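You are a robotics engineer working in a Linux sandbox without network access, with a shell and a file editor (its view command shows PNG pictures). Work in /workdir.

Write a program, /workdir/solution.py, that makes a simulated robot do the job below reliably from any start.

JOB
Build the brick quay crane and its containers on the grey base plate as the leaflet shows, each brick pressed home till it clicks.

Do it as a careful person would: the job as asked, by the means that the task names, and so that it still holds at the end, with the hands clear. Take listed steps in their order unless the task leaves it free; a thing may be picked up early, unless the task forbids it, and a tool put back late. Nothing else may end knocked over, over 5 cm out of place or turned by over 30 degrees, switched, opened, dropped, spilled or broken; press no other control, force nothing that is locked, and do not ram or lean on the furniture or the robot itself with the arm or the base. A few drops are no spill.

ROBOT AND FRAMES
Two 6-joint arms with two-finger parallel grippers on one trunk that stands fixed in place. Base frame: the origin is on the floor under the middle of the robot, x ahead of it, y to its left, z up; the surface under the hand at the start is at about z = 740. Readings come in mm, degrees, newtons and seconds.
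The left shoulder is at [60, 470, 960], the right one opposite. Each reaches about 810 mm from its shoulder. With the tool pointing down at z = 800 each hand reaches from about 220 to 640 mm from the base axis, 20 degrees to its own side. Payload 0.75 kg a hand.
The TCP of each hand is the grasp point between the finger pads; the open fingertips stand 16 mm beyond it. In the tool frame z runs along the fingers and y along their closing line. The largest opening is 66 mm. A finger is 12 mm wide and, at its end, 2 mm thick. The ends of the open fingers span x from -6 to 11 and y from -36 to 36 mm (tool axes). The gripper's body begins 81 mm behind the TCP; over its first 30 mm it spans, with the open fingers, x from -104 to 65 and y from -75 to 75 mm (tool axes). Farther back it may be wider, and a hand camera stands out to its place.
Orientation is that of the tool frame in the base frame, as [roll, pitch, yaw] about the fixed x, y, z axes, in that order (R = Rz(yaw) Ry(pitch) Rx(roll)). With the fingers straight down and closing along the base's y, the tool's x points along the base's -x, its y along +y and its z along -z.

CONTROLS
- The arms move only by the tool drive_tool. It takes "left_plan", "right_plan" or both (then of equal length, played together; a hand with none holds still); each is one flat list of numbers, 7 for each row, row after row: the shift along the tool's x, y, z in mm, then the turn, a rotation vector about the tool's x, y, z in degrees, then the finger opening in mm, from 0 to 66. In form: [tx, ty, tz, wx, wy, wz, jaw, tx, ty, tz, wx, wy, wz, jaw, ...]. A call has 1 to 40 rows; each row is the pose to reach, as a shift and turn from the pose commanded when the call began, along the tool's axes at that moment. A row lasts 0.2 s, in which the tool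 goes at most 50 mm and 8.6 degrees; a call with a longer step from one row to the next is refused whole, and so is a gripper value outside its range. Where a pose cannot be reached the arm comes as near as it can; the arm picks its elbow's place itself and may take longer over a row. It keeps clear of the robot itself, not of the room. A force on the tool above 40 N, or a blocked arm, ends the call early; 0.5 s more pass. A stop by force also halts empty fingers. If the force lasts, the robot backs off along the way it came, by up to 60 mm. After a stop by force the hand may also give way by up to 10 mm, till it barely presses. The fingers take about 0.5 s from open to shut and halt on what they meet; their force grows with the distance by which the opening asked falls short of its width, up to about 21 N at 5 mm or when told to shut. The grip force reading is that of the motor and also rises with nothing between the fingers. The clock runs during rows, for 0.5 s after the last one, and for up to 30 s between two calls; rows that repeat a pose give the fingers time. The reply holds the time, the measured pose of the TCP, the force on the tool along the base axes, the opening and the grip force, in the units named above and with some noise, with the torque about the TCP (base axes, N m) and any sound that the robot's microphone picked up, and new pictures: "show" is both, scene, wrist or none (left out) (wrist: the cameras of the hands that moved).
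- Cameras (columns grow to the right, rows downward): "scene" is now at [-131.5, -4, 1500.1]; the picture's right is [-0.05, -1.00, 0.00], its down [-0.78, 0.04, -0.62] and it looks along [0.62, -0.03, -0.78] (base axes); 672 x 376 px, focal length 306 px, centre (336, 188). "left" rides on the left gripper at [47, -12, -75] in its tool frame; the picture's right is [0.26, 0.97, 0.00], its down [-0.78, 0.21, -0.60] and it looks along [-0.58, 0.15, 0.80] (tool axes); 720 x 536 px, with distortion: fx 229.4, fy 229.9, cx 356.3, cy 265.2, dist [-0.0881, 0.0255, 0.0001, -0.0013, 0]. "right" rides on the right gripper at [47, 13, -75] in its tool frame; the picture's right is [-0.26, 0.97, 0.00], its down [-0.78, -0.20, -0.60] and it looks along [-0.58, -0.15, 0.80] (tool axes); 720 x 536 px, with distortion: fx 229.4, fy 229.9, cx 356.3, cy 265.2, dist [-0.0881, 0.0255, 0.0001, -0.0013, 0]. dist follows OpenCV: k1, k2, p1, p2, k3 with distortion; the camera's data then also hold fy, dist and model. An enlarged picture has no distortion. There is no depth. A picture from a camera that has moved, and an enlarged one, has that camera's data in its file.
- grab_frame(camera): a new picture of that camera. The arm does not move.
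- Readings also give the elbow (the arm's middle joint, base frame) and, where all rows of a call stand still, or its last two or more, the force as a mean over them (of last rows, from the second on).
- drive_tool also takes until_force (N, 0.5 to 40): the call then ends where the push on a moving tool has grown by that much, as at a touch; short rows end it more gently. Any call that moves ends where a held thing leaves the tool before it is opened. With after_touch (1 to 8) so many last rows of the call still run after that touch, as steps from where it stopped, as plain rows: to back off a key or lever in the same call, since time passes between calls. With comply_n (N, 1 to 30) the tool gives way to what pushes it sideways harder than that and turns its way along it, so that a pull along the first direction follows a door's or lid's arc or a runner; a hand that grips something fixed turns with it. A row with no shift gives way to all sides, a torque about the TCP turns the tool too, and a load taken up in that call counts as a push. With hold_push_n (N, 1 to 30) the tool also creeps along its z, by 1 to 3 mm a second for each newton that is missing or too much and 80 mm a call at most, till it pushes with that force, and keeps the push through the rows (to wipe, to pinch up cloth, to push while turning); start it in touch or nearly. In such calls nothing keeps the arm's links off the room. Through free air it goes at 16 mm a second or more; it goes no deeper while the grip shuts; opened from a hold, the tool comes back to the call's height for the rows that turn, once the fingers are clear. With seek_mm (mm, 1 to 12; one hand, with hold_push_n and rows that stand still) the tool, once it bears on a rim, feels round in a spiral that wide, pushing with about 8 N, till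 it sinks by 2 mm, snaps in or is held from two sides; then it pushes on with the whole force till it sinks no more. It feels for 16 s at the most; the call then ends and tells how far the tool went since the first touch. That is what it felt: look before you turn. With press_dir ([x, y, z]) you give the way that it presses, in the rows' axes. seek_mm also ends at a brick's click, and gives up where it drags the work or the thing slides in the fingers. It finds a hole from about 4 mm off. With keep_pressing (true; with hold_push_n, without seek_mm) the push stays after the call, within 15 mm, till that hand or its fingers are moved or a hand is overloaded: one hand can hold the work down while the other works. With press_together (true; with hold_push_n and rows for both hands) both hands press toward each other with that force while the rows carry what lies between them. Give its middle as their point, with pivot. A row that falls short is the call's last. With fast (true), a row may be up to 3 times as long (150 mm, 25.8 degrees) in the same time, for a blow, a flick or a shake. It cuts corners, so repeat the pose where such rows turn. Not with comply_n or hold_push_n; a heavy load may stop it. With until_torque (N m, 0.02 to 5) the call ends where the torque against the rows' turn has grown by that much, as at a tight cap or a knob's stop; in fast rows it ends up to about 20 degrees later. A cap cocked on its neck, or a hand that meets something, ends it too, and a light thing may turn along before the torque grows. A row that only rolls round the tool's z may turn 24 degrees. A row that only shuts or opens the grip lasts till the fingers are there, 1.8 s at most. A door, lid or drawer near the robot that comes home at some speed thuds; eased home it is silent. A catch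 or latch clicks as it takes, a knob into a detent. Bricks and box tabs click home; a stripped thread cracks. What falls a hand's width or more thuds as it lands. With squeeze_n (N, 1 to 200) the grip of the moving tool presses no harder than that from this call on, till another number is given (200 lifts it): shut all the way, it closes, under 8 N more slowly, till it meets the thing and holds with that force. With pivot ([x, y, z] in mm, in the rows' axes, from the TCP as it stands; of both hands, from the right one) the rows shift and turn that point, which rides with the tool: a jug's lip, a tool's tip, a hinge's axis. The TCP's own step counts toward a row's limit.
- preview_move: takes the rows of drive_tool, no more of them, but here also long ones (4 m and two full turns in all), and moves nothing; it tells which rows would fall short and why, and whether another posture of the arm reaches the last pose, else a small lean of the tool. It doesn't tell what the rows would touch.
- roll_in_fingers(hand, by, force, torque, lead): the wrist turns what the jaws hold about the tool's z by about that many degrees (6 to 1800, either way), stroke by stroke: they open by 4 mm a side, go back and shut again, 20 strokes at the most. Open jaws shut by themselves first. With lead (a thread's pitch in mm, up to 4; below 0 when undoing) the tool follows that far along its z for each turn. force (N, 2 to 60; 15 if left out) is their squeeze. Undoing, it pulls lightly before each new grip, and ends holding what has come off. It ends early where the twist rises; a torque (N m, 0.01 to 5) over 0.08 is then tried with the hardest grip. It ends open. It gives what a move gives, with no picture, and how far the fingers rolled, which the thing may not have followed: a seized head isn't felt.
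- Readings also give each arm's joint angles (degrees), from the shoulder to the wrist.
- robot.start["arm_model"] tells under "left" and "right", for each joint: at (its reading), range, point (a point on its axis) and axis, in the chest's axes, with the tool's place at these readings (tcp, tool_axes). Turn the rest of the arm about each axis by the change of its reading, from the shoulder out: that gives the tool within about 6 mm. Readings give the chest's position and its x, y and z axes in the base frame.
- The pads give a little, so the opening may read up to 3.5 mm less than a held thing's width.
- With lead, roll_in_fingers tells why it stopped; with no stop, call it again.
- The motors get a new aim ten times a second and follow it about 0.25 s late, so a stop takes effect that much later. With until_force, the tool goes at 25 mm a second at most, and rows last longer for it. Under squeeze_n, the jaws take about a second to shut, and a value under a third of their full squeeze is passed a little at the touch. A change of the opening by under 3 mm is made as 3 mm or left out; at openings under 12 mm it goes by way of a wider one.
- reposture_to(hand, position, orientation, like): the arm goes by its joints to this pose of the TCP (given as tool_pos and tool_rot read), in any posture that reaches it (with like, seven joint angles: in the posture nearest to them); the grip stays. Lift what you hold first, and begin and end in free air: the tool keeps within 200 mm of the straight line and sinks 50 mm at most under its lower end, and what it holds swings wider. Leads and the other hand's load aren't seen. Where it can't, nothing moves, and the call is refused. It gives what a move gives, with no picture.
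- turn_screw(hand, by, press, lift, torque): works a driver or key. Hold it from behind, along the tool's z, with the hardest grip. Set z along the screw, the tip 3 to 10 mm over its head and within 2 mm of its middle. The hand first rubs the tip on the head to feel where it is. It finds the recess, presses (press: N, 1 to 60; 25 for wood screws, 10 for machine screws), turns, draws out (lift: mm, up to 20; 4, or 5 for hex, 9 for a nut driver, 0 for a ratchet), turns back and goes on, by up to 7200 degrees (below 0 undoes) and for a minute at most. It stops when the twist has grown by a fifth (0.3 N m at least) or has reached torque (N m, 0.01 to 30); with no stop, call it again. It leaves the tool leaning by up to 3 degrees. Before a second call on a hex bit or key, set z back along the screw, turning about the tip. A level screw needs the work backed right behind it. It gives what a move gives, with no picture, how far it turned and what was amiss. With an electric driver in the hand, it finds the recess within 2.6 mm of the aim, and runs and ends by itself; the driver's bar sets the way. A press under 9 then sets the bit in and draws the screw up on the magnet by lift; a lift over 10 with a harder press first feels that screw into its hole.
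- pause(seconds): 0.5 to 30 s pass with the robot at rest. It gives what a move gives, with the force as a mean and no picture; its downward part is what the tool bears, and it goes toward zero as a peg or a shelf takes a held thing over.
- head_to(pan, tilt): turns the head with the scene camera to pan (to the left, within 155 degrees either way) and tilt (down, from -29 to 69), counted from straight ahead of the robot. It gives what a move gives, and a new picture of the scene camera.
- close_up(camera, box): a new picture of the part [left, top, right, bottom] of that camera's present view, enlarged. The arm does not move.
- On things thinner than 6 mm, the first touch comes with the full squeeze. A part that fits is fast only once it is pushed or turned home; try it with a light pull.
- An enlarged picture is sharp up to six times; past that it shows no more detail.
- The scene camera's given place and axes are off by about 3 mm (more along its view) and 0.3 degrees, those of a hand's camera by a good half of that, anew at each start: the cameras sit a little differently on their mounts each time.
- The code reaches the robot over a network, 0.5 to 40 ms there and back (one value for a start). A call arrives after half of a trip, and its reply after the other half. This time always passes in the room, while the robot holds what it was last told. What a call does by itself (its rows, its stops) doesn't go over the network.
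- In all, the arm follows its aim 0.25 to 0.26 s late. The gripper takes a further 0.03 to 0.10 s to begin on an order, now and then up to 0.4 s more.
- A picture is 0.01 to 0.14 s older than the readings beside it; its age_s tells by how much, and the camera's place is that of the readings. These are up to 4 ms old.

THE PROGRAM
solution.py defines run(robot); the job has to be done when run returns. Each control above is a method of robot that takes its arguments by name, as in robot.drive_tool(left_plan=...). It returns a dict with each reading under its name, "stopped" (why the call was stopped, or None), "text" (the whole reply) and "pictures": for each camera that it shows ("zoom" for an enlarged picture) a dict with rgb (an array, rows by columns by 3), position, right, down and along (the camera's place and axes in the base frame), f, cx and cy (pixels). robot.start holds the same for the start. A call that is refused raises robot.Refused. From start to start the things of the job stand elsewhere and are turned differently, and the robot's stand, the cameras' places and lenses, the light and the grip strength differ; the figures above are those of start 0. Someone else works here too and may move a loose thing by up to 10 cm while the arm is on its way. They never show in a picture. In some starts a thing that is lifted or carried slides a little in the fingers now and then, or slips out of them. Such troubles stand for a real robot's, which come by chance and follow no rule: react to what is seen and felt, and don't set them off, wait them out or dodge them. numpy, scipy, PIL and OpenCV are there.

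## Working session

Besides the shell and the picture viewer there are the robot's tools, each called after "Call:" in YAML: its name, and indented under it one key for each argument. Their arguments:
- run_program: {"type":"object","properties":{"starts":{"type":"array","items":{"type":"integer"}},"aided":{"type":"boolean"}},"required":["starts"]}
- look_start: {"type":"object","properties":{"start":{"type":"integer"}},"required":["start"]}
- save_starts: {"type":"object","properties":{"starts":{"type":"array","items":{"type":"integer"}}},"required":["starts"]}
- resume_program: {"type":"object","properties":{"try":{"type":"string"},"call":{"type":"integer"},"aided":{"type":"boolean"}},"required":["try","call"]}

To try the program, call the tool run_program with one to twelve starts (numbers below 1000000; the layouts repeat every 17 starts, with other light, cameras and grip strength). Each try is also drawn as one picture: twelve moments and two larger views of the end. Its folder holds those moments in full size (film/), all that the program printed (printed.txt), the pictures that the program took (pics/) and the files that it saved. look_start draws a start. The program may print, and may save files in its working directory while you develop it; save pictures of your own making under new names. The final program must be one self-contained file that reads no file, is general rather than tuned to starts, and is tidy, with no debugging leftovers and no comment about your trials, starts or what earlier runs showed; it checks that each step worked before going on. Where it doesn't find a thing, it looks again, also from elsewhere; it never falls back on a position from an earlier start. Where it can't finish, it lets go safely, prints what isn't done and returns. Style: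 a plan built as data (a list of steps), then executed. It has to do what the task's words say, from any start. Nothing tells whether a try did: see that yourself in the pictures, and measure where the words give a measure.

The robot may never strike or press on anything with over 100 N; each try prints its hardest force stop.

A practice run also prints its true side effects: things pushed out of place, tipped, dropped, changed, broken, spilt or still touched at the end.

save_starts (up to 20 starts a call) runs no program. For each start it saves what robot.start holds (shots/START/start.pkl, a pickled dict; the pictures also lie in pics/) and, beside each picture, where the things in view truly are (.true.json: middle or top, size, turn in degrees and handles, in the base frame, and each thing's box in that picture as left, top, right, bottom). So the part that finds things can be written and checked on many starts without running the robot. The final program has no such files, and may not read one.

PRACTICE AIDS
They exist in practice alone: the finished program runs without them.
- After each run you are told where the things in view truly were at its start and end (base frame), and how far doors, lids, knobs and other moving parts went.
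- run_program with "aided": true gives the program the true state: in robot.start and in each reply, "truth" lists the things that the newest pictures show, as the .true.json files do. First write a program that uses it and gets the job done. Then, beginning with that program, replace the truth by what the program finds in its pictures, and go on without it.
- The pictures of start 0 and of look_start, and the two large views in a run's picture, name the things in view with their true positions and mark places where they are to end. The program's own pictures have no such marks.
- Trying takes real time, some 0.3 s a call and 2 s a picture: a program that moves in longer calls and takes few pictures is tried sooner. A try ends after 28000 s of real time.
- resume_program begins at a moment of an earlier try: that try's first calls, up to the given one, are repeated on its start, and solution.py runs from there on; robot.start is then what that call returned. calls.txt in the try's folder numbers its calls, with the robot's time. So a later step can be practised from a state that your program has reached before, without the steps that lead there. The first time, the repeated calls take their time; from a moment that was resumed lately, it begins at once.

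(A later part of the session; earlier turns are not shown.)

```bash
cd /workdir; python dev/heights.py '031*' && python -c "
import cv2,numpy as np
ims=[cv2.resize(cv2.imread('/tmp/end_%d.png'%n),(450,405),interpolation=cv2.INTER_AREA) for n in range(145,155)]
ims+= [ims[0]*0]*2
cv2.imwrite('/tmp/a.png',np.vstack([np.hstack(ims[i:i+4]) for i in (0,4,8)]))"; mkdir -p keep; for n in 147 149 151 154; do du -sh runs/031_start$n/pics; done
```

```text
                    bollard          2x4          2x3         roof        slope         drum         lamp
start145 0.69   -0.1 (0.67)  +0.1 (0.76)  +0.1 (0.82)  +0.0 (0.78)  -0.5 (0.78)  -0.5 (0.69)  +0.2 (0.71)
start146 0.67   -0.2 (0.69)  +0.1 (0.76)  +0.2 (0.77)  -0.1 (0.75)  -0.4 (0.76)  -0.3 (0.63)  -0.7 (0.70)
start147 0.74   -0.2 (0.75)  +0.1 (0.83)  +0.1 (0.85)  -0.0 (0.71)  -0.7 (0.80)  -0.4 (0.74)  -0.2 (0.61)
start148 0.76   -0.1 (0.74)  +0.0 (0.88)  -0.0 (0.83)  -0.0 (0.84)  -0.2 (0.79)  -0.2 (0.77)  -0.2 (0.77)
start149 0.48   +0.1 (0.75)  +0.2 (0.82)  +0.0 (0.75)  +0.7 (0.08)  +2.3 (0.09)  +2.3 (0.02)  +3.3 (0.06)
start150 0.71   +0.3 (0.75)  +0.1 (0.83)  +0.4 (0.83)  -0.2 (0.76)  -0.6 (0.83)  -0.5 (0.74)  -0.6 (0.79)
start151 0.64   -0.2 (0.65)  -0.2 (0.71)  +0.2 (0.68)  +0.2 (0.64)  -0.5 (0.69)  -0.7 (0.65)  -0.2 (0.63)
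start152 0.75   -0.1 (0.79)  +0.1 (0.81)  +0.2 (0.84)  -0.0 (0.76)  -0.3 (0.86)  -0.4 (0.72)  -0.1 (0.74)
start153 0.72   -0.2 (0.73)  +0.1 (0.84)  +0.4 (0.83)  -0.0 (0.76)  -0.4 (0.85)  -0.5 (0.76)  -0.5 (0.68)
start154 0.76   -0.0 (0.72)  -0.0 (0.82)  +0.2 (0.79)  -0.1 (0.74)  -0.4 (0.83)  -0.4 (0.75)  -0.3 (0.75)
122M	runs/031_start147/pics
85M	runs/031_start149/pics
115M	runs/031_start151/pics
123M	runs/031_start154/pics
```

View /tmp/a.png

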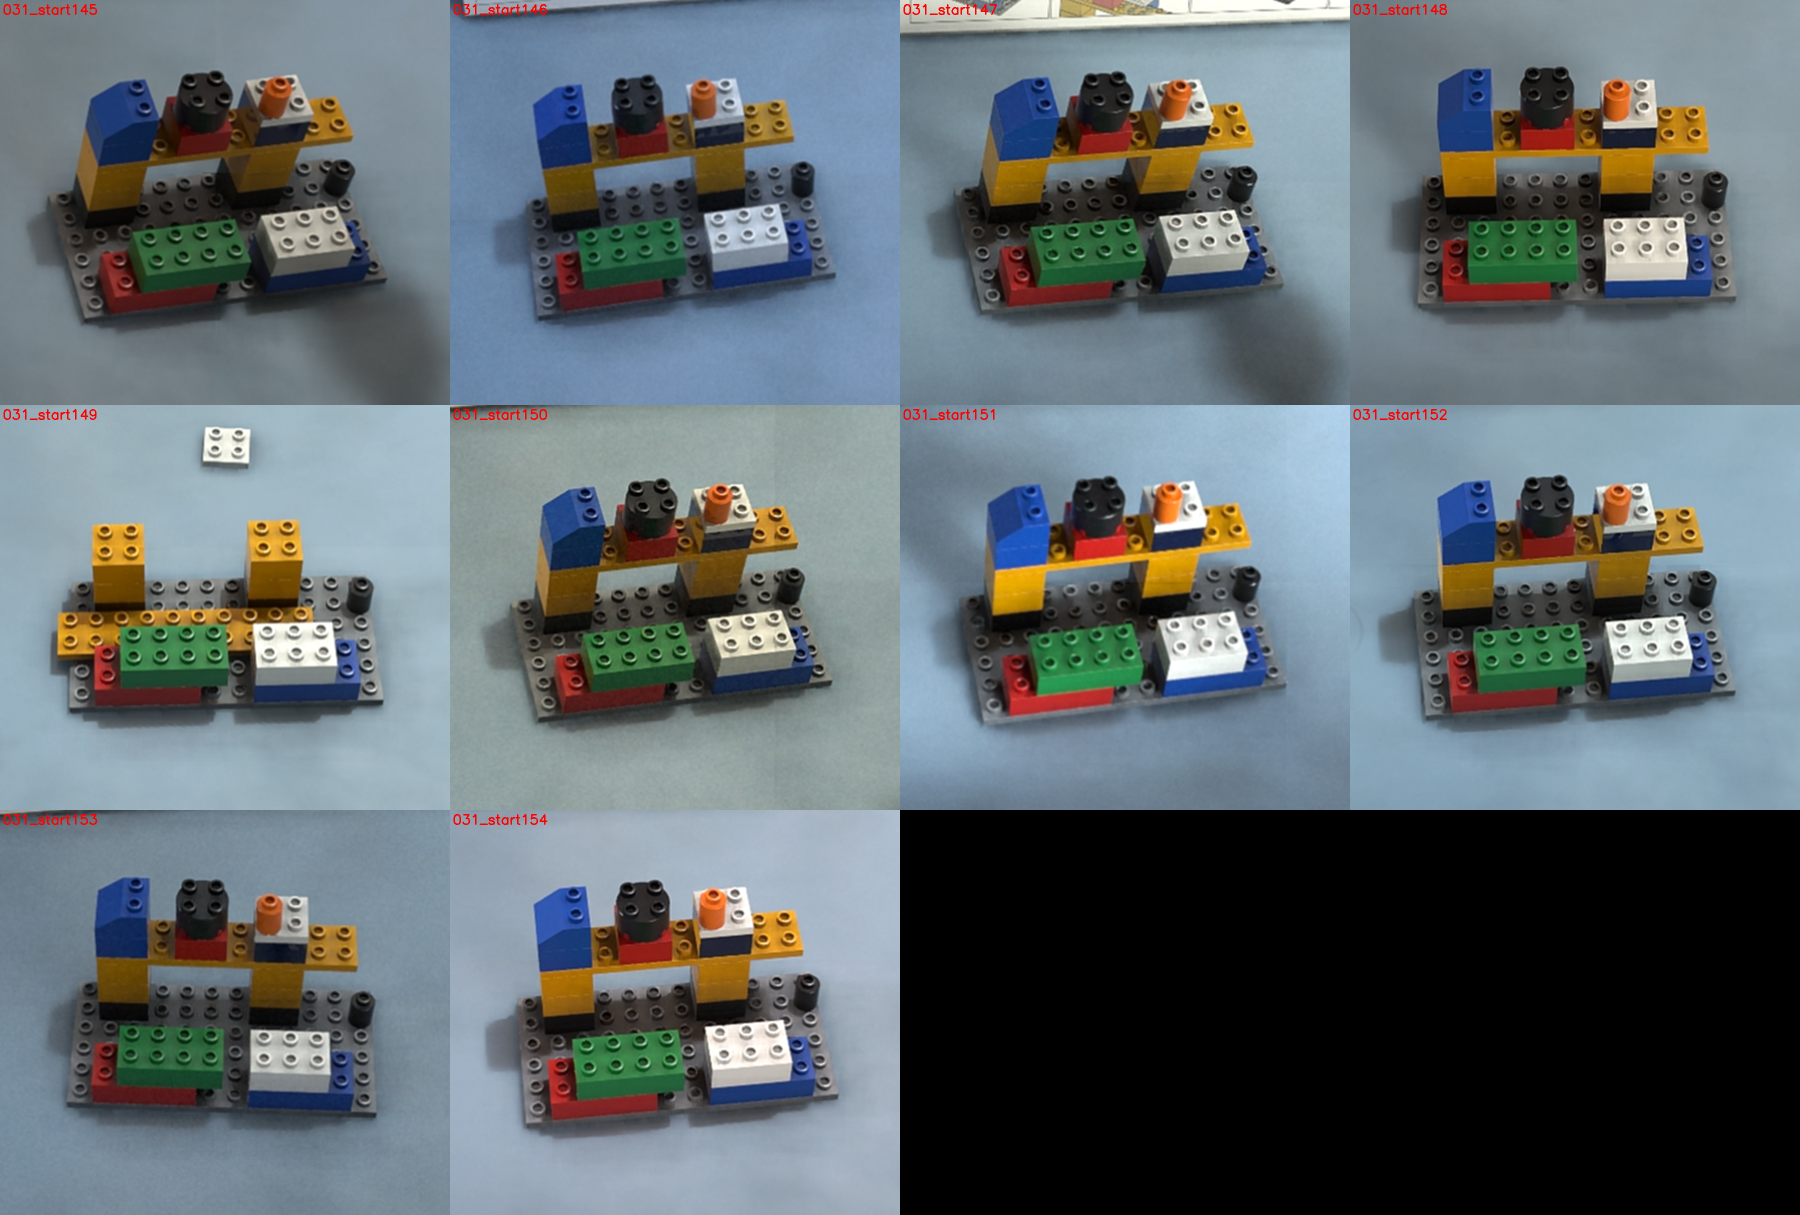

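View /workdir/runs/031_start149/film.png

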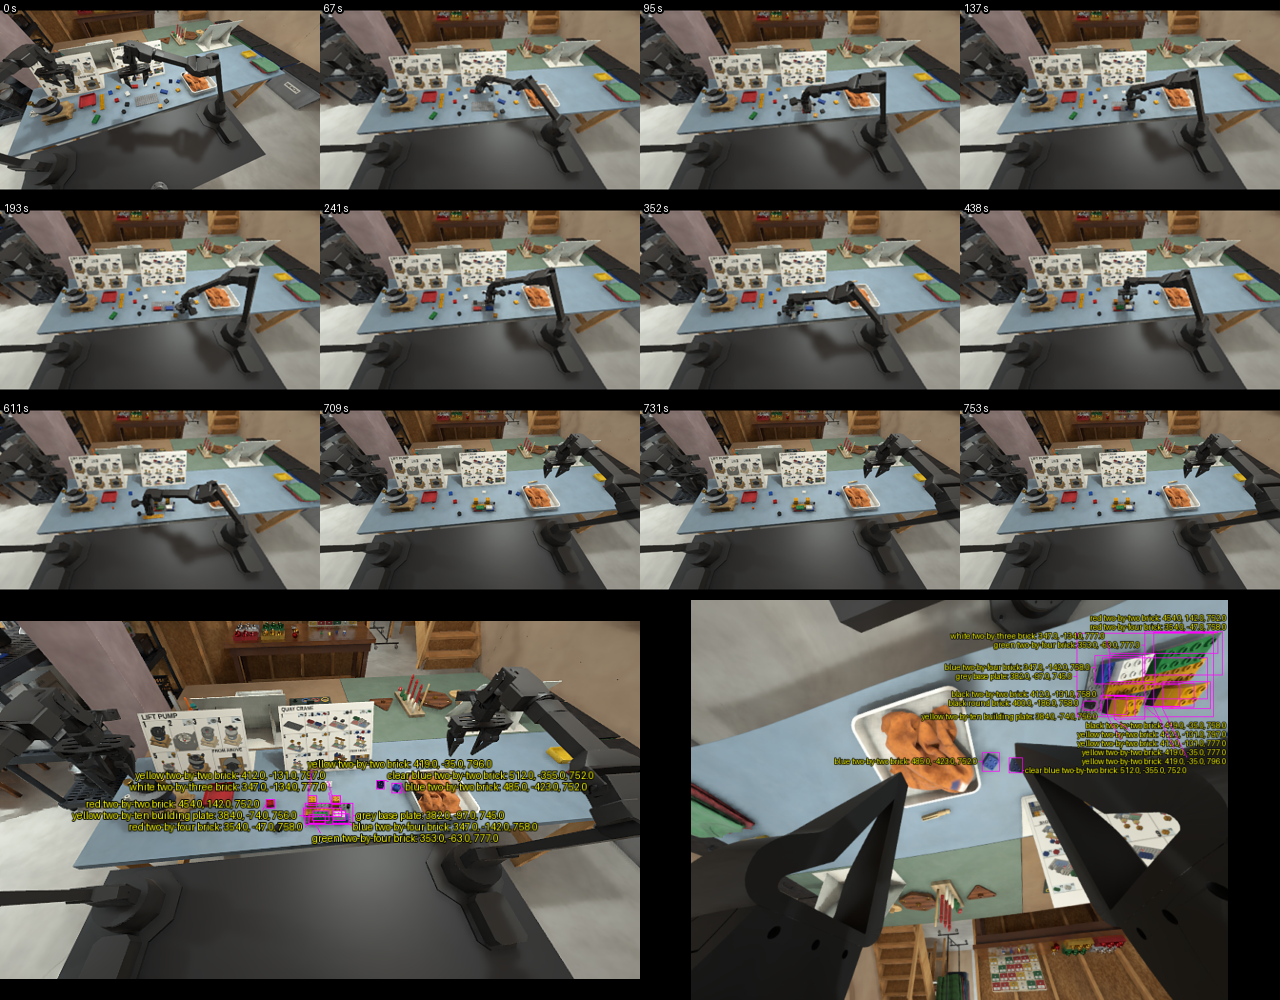

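```bash
cd /workdir && cat > dev/strip.py <<'E'
# contact sheet of a run's pictures: strip.py RUN from to [width] [columns]
import cv2,glob,os,sys,numpy as np
fs=sorted(glob.glob('/workdir/runs/%s/pics/*.png'%sys.argv[1]),key=lambda f:int(os.path.basename(f).split('_')[0]))
sel=[f for f in fs if int(sys.argv[2])<=int(os.path.basename(f).split('_')[0])<=int(sys.argv[3])]
W=int(sys.argv[4]) if len(sys.argv)>4 else 260; H=W*3//4; n=1840//W
ims=[]
for f in sel:
    im=cv2.imread(f); h,w=im.shape[:2]; s=min(W/w,H/h); t=np.zeros((H,W,3),np.uint8); r=cv2.resize(im,None,fx=s,fy=s,interpolation=cv2.INTER_AREA)[:H,:W]; t[:r.shape[0],:r.shape[1]]=r
    cv2.putText(t,os.path.basename(f)[:3],(4,20),0,0.7,(0,0,255),2); ims.append(t)
while len(ims)%n: ims.append(ims[0]*0)
cv2.imwrite('/tmp/a.png',np.vstack([np.hstack(ims[i:i+n]) for i in range(0,len(ims),n)]))
print(len(sel))
E
ls runs/031_start149/pics | grep scene.png | tr '\n' ' '; echo; grep head_to runs/031_start149/calls.txt | tr '\n' ';'; echo; for n in 147 151 154; do ls runs/031_start$n/pics | grep scene.png | tr '\n' ' '; grep head_to runs/031_start$n/calls.txt | tr '\n' ';'; echo; done; python dev/strip.py 031_start149 315 365 360
```

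```text
000_scene.png 008_scene.png 398_scene.png 405_scene.png 412_scene.png 425_scene.png 432_scene.png 439_scene.png 446_scene.png 453_scene.png 460_scene.png 
7 12.4 s head_to;357 628.8 s head_to;364 638.2 s head_to;371 646.9 s head_to;383 697.1 s head_to;390 708.6 s head_to;397 720.5 s head_to;404 731.0 s head_to;411 743.0 s head_to;418 753.2 s head_to;
000_scene.png 010_scene.png 424_scene.png 441_scene.png 623_scene.png 8 13.6 s head_to;381 639.2 s head_to;397 674.2 s head_to;572 988.0 s head_to;
000_scene.png 009_scene.png 243_scene.png 631_scene.png 7 12.3 s head_to;210 369.0 s head_to;580 995.3 s head_to;
000_scene.png 009_scene.png 446_scene.png 701_scene.png 7 12.5 s head_to;403 721.4 s head_to;649 1198.7 s head_to;
15
```

View /tmp/a.png

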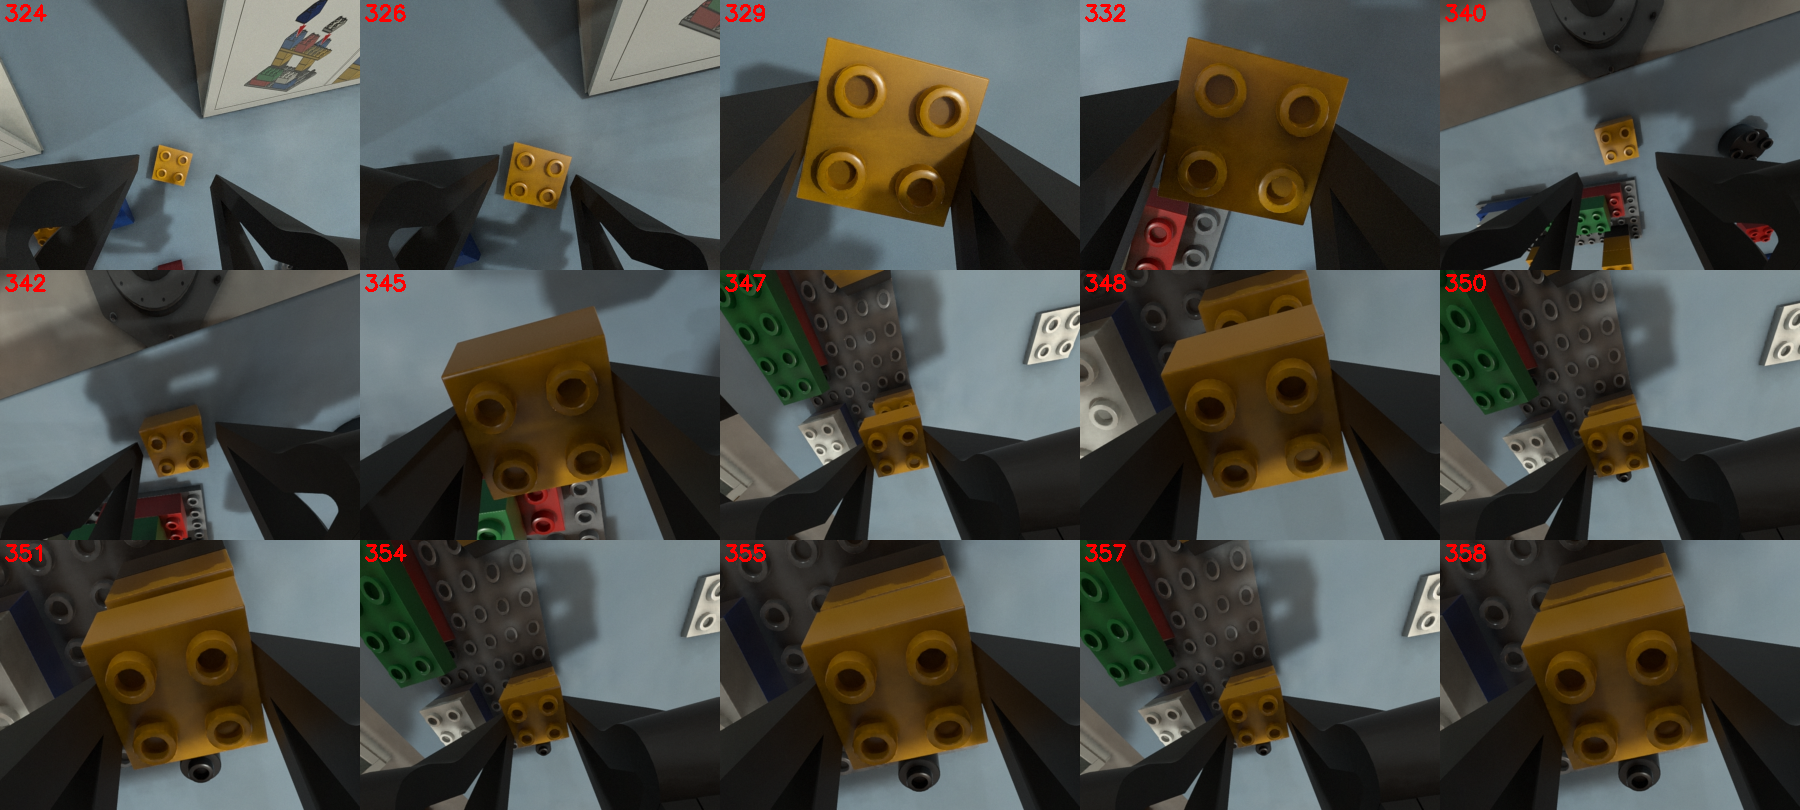

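```bash
cd /workdir && python dev/strip.py 031_start149 362 397 360; cp /tmp/a.png /tmp/b1.png; python dev/strip.py 031_start149 419 424 360; cp /tmp/a.png /tmp/b2.png; python -c "
import cv2,numpy as np
cv2.imwrite('/tmp/a.png',np.vstack([cv2.imread('/tmp/b1.png'),cv2.imread('/tmp/b2.png')]))"; sed -n 335,384p runs/031_start149/calls.txt | tr '\n' ';'
```

```text
8
2
335 580.8 s close_up;336 585.6 s drive_tool;337 590.1 s drive_tool;338 593.8 s drive_tool;339 593.8 s close_up;340 597.4 s drive_tool;341 598.5 s drive_tool;342 600.6 s drive_tool;343 605.2 s drive_tool;344 606.1 s drive_tool;345 610.7 s drive_tool;346 610.7 s close_up;347 614.1 s drive_tool;348 614.1 s close_up;349 615.4 s drive_tool;350 617.5 s drive_tool;351 617.5 s close_up;352 620.0 s drive_tool;353 620.8 s reposture_to;354 621.9 s drive_tool;355 623.8 s drive_tool;356 627.8 s drive_tool;357 628.8 s head_to;358 628.8 s close_up;359 628.8 s close_up;360 628.8 s close_up;361 628.8 s close_up;362 628.9 s close_up;363 628.9 s close_up;364 638.2 s head_to;365 638.2 s close_up;366 638.2 s close_up;367 638.2 s close_up;368 638.2 s close_up;369 638.2 s close_up;370 638.3 s close_up;371 646.9 s head_to;372 646.9 s close_up;373 646.9 s close_up;374 647.0 s close_up;375 647.0 s close_up;376 647.0 s close_up;377 647.0 s close_up;378 659.8 s drive_tool;379 659.8 s close_up;380 660.2 s close_up;381 692.4 s drive_tool;382 696.0 s drive_tool;383 697.1 s head_to;384 697.2 s close_up;
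```

View /tmp/a.png

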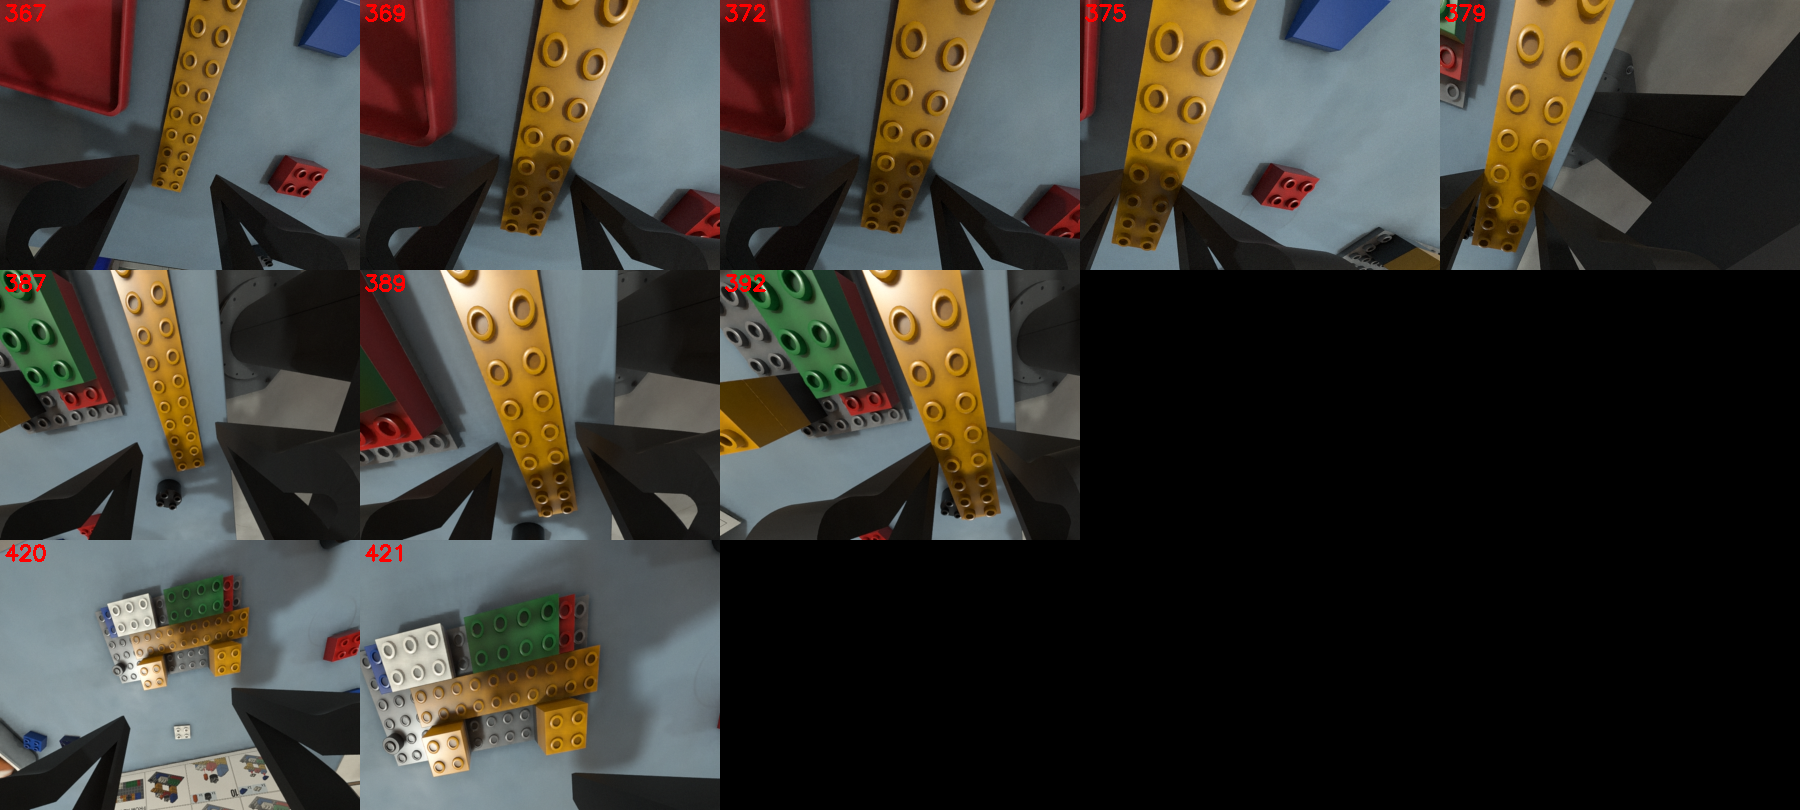

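```bash
cd /workdir && python dev/strip.py 031_start154 415 445 360; cp /tmp/a.png /tmp/b1.png; python dev/strip.py 031_start154 453 490 360; cp /tmp/a.png /tmp/b2.png; python -c "
import cv2,numpy as np
cv2.imwrite('/tmp/c1.png',np.vstack([cv2.imread('/tmp/b1.png'),cv2.imread('/tmp/b2.png')]))"; python dev/strip.py 031_start147 400 423 360; cp /tmp/a.png /tmp/b1.png; python dev/strip.py 031_start147 431 440 360; cp /tmp/a.png /tmp/b2.png;python dev/strip.py 031_start147 448 475 360; cp /tmp/a.png /tmp/b3.png; python -c "
import cv2,numpy as np
cv2.imwrite('/tmp/c2.png',np.vstack([cv2.imread('/tmp/b%d.png'%k) for k in (1,2,3)]))"; sed -n 360,420p runs/031_start147/calls.txt | tr '\n' ';'
```

```text
13
11
4
1
7
360 592.0 s drive_tool;361 593.7 s drive_tool;362 594.6 s drive_tool;363 596.5 s drive_tool;364 601.7 s drive_tool;365 603.0 s drive_tool;366 603.1 s close_up;367 606.4 s drive_tool;368 606.4 s close_up;369 607.6 s drive_tool;370 610.0 s drive_tool;371 610.0 s close_up;372 615.0 s drive_tool;373 618.7 s drive_tool;374 618.7 s close_up;375 622.3 s drive_tool;376 625.6 s drive_tool;377 629.0 s drive_tool;378 630.9 s drive_tool;379 635.5 s drive_tool;380 638.2 s drive_tool;381 639.2 s head_to;382 639.2 s close_up;383 639.3 s close_up;384 639.3 s close_up;385 639.3 s close_up;386 639.3 s close_up;387 639.4 s close_up;388 651.5 s drive_tool;389 653.6 s drive_tool;390 653.6 s close_up;391 657.1 s drive_tool;392 660.4 s drive_tool;393 663.8 s drive_tool;394 665.9 s drive_tool;395 670.5 s drive_tool;396 673.2 s drive_tool;397 674.2 s head_to;398 674.3 s close_up;399 674.3 s close_up;400 674.3 s close_up;401 674.3 s close_up;402 674.4 s close_up;403 674.4 s close_up;404 687.1 s drive_tool;405 691.8 s drive_tool;406 694.3 s drive_tool;407 694.4 s close_up;408 697.9 s drive_tool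;409 701.2 s drive_tool;410 704.5 s drive_tool;411 706.3 s drive_tool;412 707.4 s drive_tool;413 709.4 s drive_tool;414 714.4 s drive_tool;415 718.9 s drive_tool;416 721.4 s drive_tool;417 721.5 s close_up;418 724.1 s drive_tool;419 724.1 s close_up;420 728.3 s drive_tool;
```

View /tmp/c1.png

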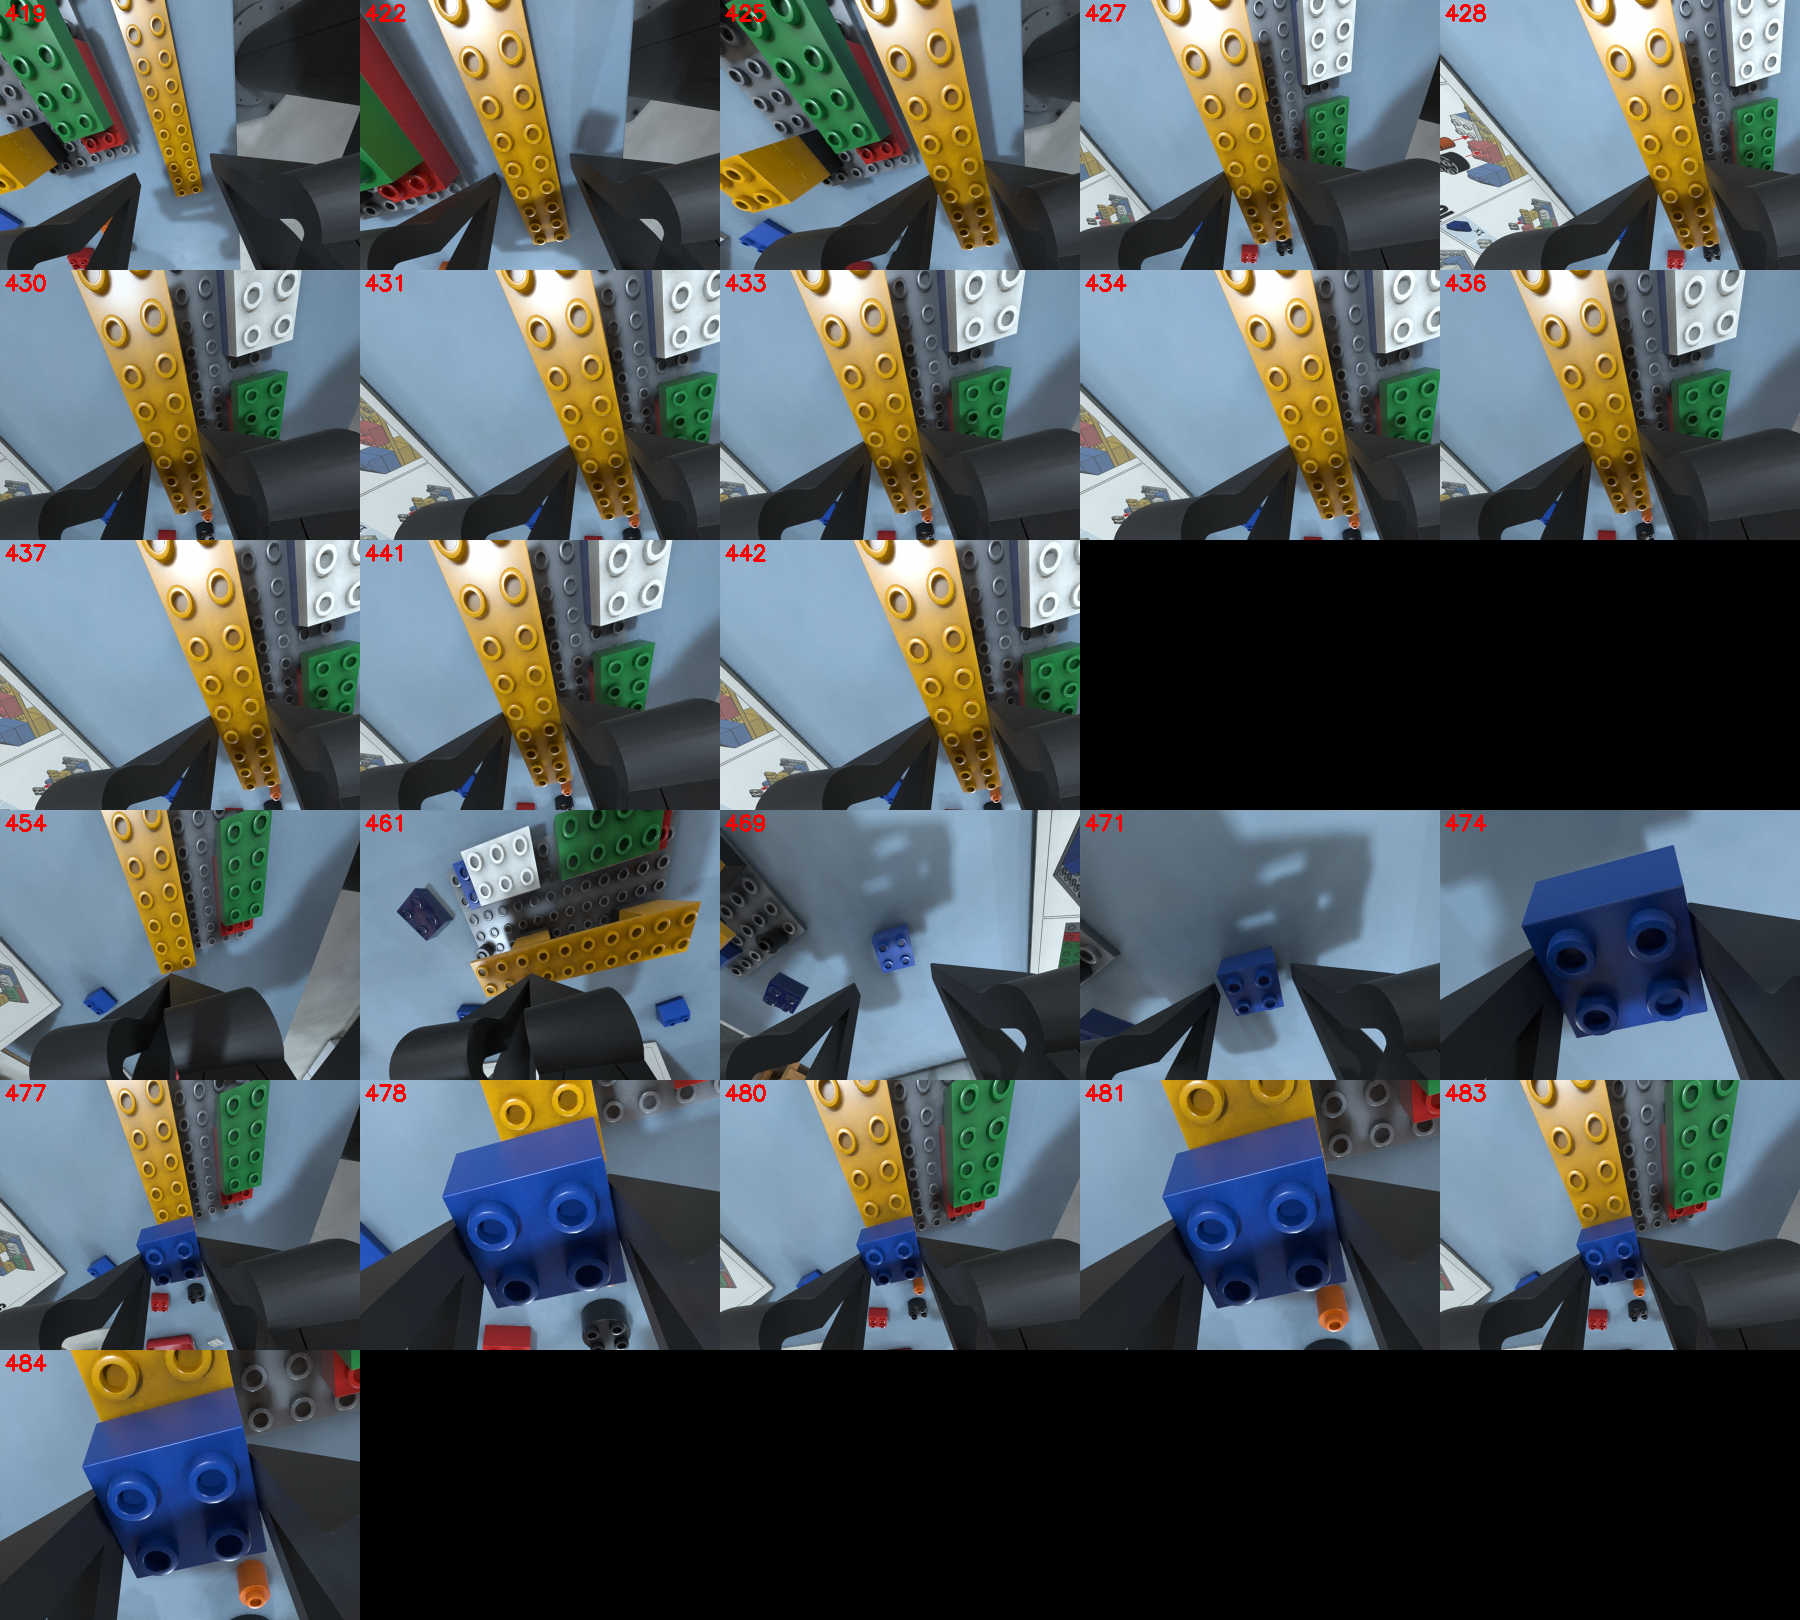

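View /tmp/c2.png

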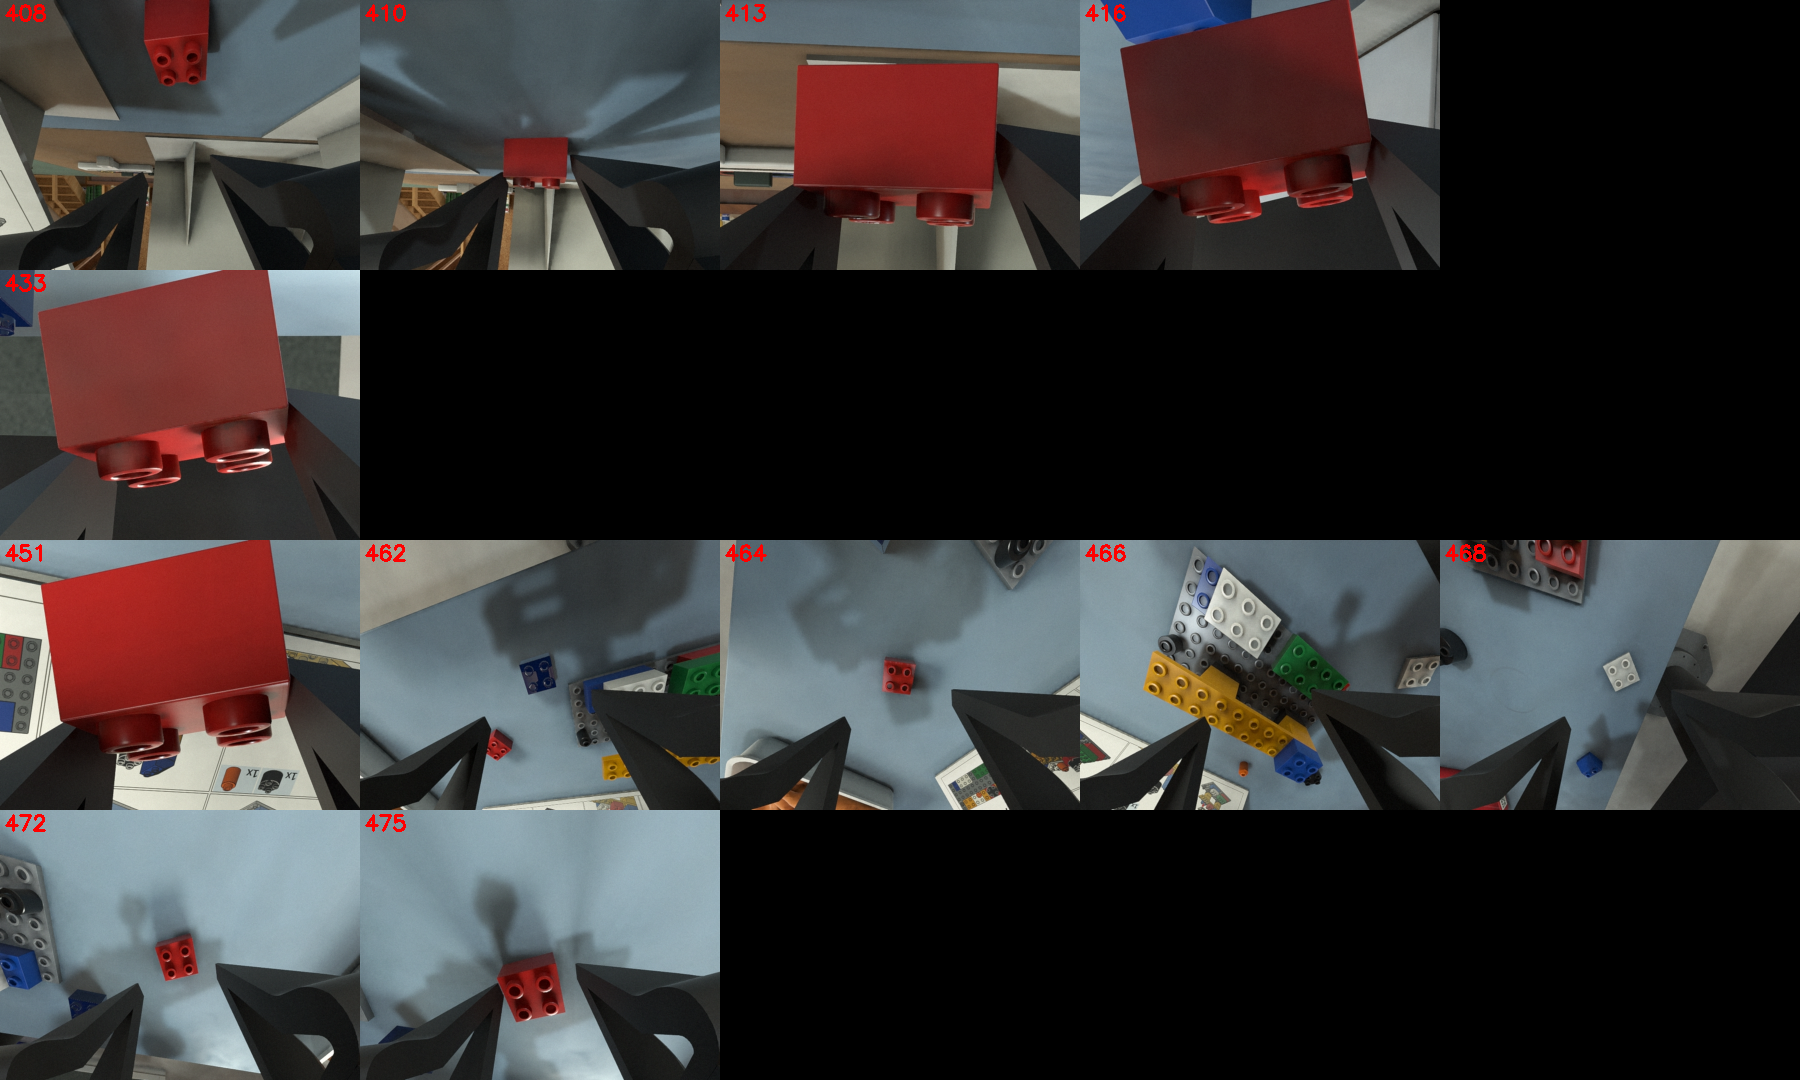

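```bash
cd /workdir && cat dev/trace.py | head -120; cat dev/mk.sh dev/tr.sh; for d in runs/*_start{130,113,45,28}; do [ -f $d/trace.txt ] && { echo == $d; grep -n -A14 "pick red 2x2" $d/trace.txt | head -24 | cut -c1-190; }; done
```

```text
# ---- dev tracing
import pickle as _pk, time as _time, traceback as _tb
np.set_printoptions(precision=1,suppress=True,linewidth=220)
_LOG=[]; _TR=[]; _ST=dict(taps=0,pics=0,surveys=0,pushes=0,picks=0); _B=[]
def _t(*a): _TR.append('%4d '%len(_LOG)+' '.join(('%.2f'%x if isinstance(x,(float,np.floating)) else str(x)) for x in a))
def note(**k): _LOG[-1]['notes'].update(k)
_call0=Rig.call
def _call(self,control,**a):
    r=_call0(self,control,**a)
    e={k:v for k,v in r.items() if k not in('pictures','text')}
    e['extra']=[l for l in r['text'].split('\n') if not l.startswith(('left_','right_','chest','head pan','t:','left joints','right joints','truth','stops so far')) and 'times;' not in l]
    e['pictures']={c:{k:v for k,v in p.items() if k!='rgb'} for c,p in r.get('pictures',{}).items()}
    e['control']=control; e['args']=a; e['notes']={}; _ST['pics']+=len(e['pictures'])
    _LOG.append(e)
    if e['extra']: _t('      >>',e['extra'])
    return r
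Rig.call=_call
def _wrap(cls,name,before=None,after=None):
    f=getattr(cls,name)
    def g(self,*a,**k):
        c=before(self,*a,**k) if before else None
        try: r=f(self,*a,**k)
        except Trouble as e:
            if not hasattr(e,'told'): e.told=1; _t('!!!!',name,e)
            raise
        if after: after(self,r,c,*a,**k)
        return r
    setattr(cls,name,g)
_FITS=[]; _fs=fit_shape
def fit_shape(*a,**k): f=_fs(*a,**k); _FITS.append(f); del _FITS[:-40]; return f
def _fitof(h):
    f=[f for f in _FITS[::-1] if np.allclose(h.mount@f.pose,h.load.pose)]; return (f[0].score,f[0].count) if f else (0.0,0)
def _count(k): _ST[k]+=1
def _xy(T): return np.r_[T[:2,3],yaw_of(T)]
def _hs(h): return dict(side=h.side,errors=h.errors.copy(),doubt=h.doubt.copy(),mount=h.mount,gap=h.gap,load=tuple(h.load) if h.load else None,trail=h.trail.copy(),given=(h.given_mount,h.shoulder,h.lengths))
_wrap(Builder,'__init__',after=lambda s,r,c,*a:_B.append(s))
_wrap(Builder,'build',lambda s,step:(_t('== STEP',PLAN.index(step),step.kind,'t=%.0f'%s.rig.readings['t']),note(state=dict(built=len(s.built),plate=s.plate,loose=[(p.name,p.pose.copy()) for p in s.loose],hands=[_hs(h) for h in s.hands]))))
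_wrap(Builder,'survey',lambda s,*a:_count('surveys'),lambda s,r,c,*a:(_t('survey plate',_xy(s.plate),'loose',len(s.loose),'built',len(s.built)),note(survey=dict(plate=s.plate,loose=[(p.name,p.pose.copy()) for p in s.loose],built=len(s.built)))))
_wrap(Hand,'calibrate',lambda h,*a:_t(' calibrate',h.side),lambda h,r,c,*a:_t(' calibrated',h.errors,'mount',(h.mount-h.given_mount)[:3,3]))
def _desc(k):
    g=k.grasp; return 'lean %.0f roll %.0f twist %.0f open %d cost %.1f'%(np.degrees(np.arctan2(g[2,0],-g[2,2])),np.degrees(np.arcsin(g[2,1])),np.degrees(np.arctan(-g[0,1]/g[1,1])),k.opening,k.cost)
_wrap(Builder,'pick',lambda s,p,k:(_count('picks'),_t(' pick',k.hand.side,p.name,_xy(k.source),_desc(k))),lambda s,r,c,*a:r or _t(' replan'))
_wrap(Builder,'put_down',lambda s,h,*a:_t(' put_down',h.side),lambda s,r,c,*a:_t(' put',_xy(s.loose[-1].pose)))
_wrap(Builder,'fit_on',lambda s,h,*a:_t(' fit_on',h.side),lambda s,r,c,*a:_t(' fitted',s.rig.clicked))
_wrap(Builder,'push_home',lambda s,*a:(_count('pushes'),_t(' push_home')),lambda s,r,c,*a:_t(' pushed',r))
_wrap(Builder,'off_seat',after=lambda s,r,c,*a:_t('   off_seat',r))
_wrap(Builder,'has_caught',after=lambda s,r,c,*a:_t('   caught',r))
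def _tilt(m): return np.degrees(np.arccos(np.clip(m[2,2],-1,1)))
def _state(s): return dict(built=len(s.built),on=len(s.on_plate),plate=s.plate,loose=[(p.name,p.pose.copy()) for p in s.loose],hands=[_hs(h) for h in s.hands])
_wrap(Builder,'search',lambda s,d:_t(' search',[p.name for p in d],'missing',s.wanted(s.loose)))
_wrap(Builder,'inspect',lambda s,spot,n:(_t(' inspect',n,spot),len(s.loose))[1],lambda s,r,c,spot,n:_t(' inspected',*([s.loose[-1].stands,s.loose[-1].pose[:3,3],'tilt',_tilt(s.loose[-1].pose)] if len(s.loose)>c else ['-'])))
_wrap(Survey,'leads',lambda v,n,*a:note(leads=dict(_state(_B[0]),name=n)),lambda v,r,c,*a:_t('  leads',len(r)))
_wrap(Hand,'make_out',after=lambda h,f,c,n,spots:(note(locate=dict(_hs(h),expected=f.pose,reach=0,shape=(n,()),spots=spots),found=f.pose,after=h.errors.copy()),_t('   make_out',f.score,f.count,f.pose[:3,3],'tilt',_tilt(f.pose),'levels',len(spots))))
_wrap(Hand,'locate_stray',lambda h,pic,sh,ex,reach:note(locate=dict(_hs(h),expected=ex,reach=reach,shape=sh.key)),lambda h,f,c,pic,sh,ex,reach:(note(found=f.pose,after=h.errors.copy()),_t('   stray',f.score,f.count,offset_of(inverse(ex)@f.pose))))
_wrap(Arm,'drag',lambda h,sh:_t(' drag',h.side,sh))
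_wrap(Hand,'locate',lambda h,pic,sh,ex,reach:note(locate=dict(_hs(h),expected=ex,reach=reach,shape=sh.key)),lambda h,f,c,pic,sh,ex,reach:(note(found=f.pose,after=h.errors.copy()),_t('   locate',f.score,f.count,offset_of(inverse(ex)@f.pose))))
_wrap(Hand,'measure_load',lambda h,*a:_hs(h),lambda h,f,c,*a:(note(load=c,found=h.load.pose),_t('   load',*_fitof(h),offset_of(inverse(c['load'][1])@h.load.pose),'gap',h.gap,'over %.1f'%-h.lowest_point(pose()))))
_wrap(Hand,'grip',after=lambda h,r,c,p:_t('   grip',h.gap))
_wrap(Arm,'descend',after=lambda h,r,c,goal,*a,**k:(_count('taps'),_t('  descend miss',apply(h.pose,TIP)-apply(goal,TIP),'Fz',h.read('wrist_force')[2]),note(descend=dict(goal=h.joints_for(goal),got=h.joints,cmd=h.solve(h.aim),trail=h.trail.copy(),side=h.side))))
_wrap(Arm,'press',lambda h,f,p:h.pose,lambda h,r,c,f,p:_t('  press',f,'moved',apply(h.pose,p)-apply(c,p),'F',h.read('wrist_force')))
_so=shape_of
def shape_of(*a): s=_so(*a); s.key=(a[0],tuple(tuple(x) for x in a[1]) if a[1:] else ()); return s
_wrap(Builder,'compare',after=lambda s,r,c,h,step,seat:_t('   rel %s miss %.2f'%(offset_of(inverse(s.plate@seat)@h.pose@h.load.pose),r[0])))
_wrap(Builder,'felt_seat',after=lambda s,r,c,h,st,seat:_t('   lower',(r-seat)[:3,3]))
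_run=run
def run(robot):
    t0=_time.time()
    try: _run(robot)
    except Exception: _t(_tb.format_exc()); print(_tb.format_exc())
    finally:
        _pk.dump(_LOG,open('log.pkl','wb')); open('trace.txt','w').write('\n'.join(_TR)+'\n')
        print('built',len(_B[0].built),'heard',{k:sum(str(e.get('heard')).count(k) for e in _LOG) for k in ('click','pop','thud')},'calls',len(_LOG),_ST,'real %.0f'%(_time.time()-t0),'rss %.0f'%(__import__('resource').getrusage(0).ru_maxrss/1e3))
#!/bin/bash
# dev/mk.sh extra files... -> solution.py
cd /workdir; cat src/*.py "$@" > solution.py; python3 -m py_compile solution.py && echo ok
#!/bin/bash
# tr.sh RUN from to [grep -v pattern]
awk -v a=$2 -v b=$3 '$1>=a && $1<=b' /workdir/runs/$1/trace.txt | grep -Ev "${4:-^$}" | sed -E 's/ +/ /g; s/\[ /[/; s/ \]/]/; s/-0\.( |\])/0\1/g; s/\.( |\])/\1/g' | cut -c1-170
== runs/029_start130
== runs/026_start113
== runs/022_start45
== runs/021_start28
```

```bash
cd /workdir && grep -h "pick yellow beam" runs/02[3-9]*/trace.txt | cut -c1-170 | awk '{$1="";print}' | sed 's/\[.*\]//' | sort | uniq -c | sort -rn | head -20; grep -h " pick " runs/02[3-9]*/trace.txt | grep -o "lean [-0-9.]*" | sort | uniq -c | sort -k3 -n | tr '\n' ';'
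```

```text
      1 lean -150;      4 lean -145;      1 lean -110;      2 lean -105;      1 lean -100;      2 lean -90;      1 lean -85;      5 lean -80;      1 lean -75;      1 lean -65;      6 lean -55;     10 lean -54;     14 lean -50;     14 lean -48;      3 lean -45;      6 lean -42;      3 lean -40;     18 lean -36;      8 lean -30;     31 lean -24;     18 lean -18;     72 lean -12;    100 lean -6;     25 lean -5;    938 lean 0;      9 lean 5;    128 lean 6;     82 lean 12;     65 lean 18;     30 lean 24;      2 lean 25;     19 lean 30;     23 lean 36;      5 lean 40;      8 lean 42;      1 lean 45;      1 lean 65;      1 lean 79;      2 lean 80;      3 lean 90;      2 lean 95;      1 lean 100;      1 lean 101;      1 lean 140;
```

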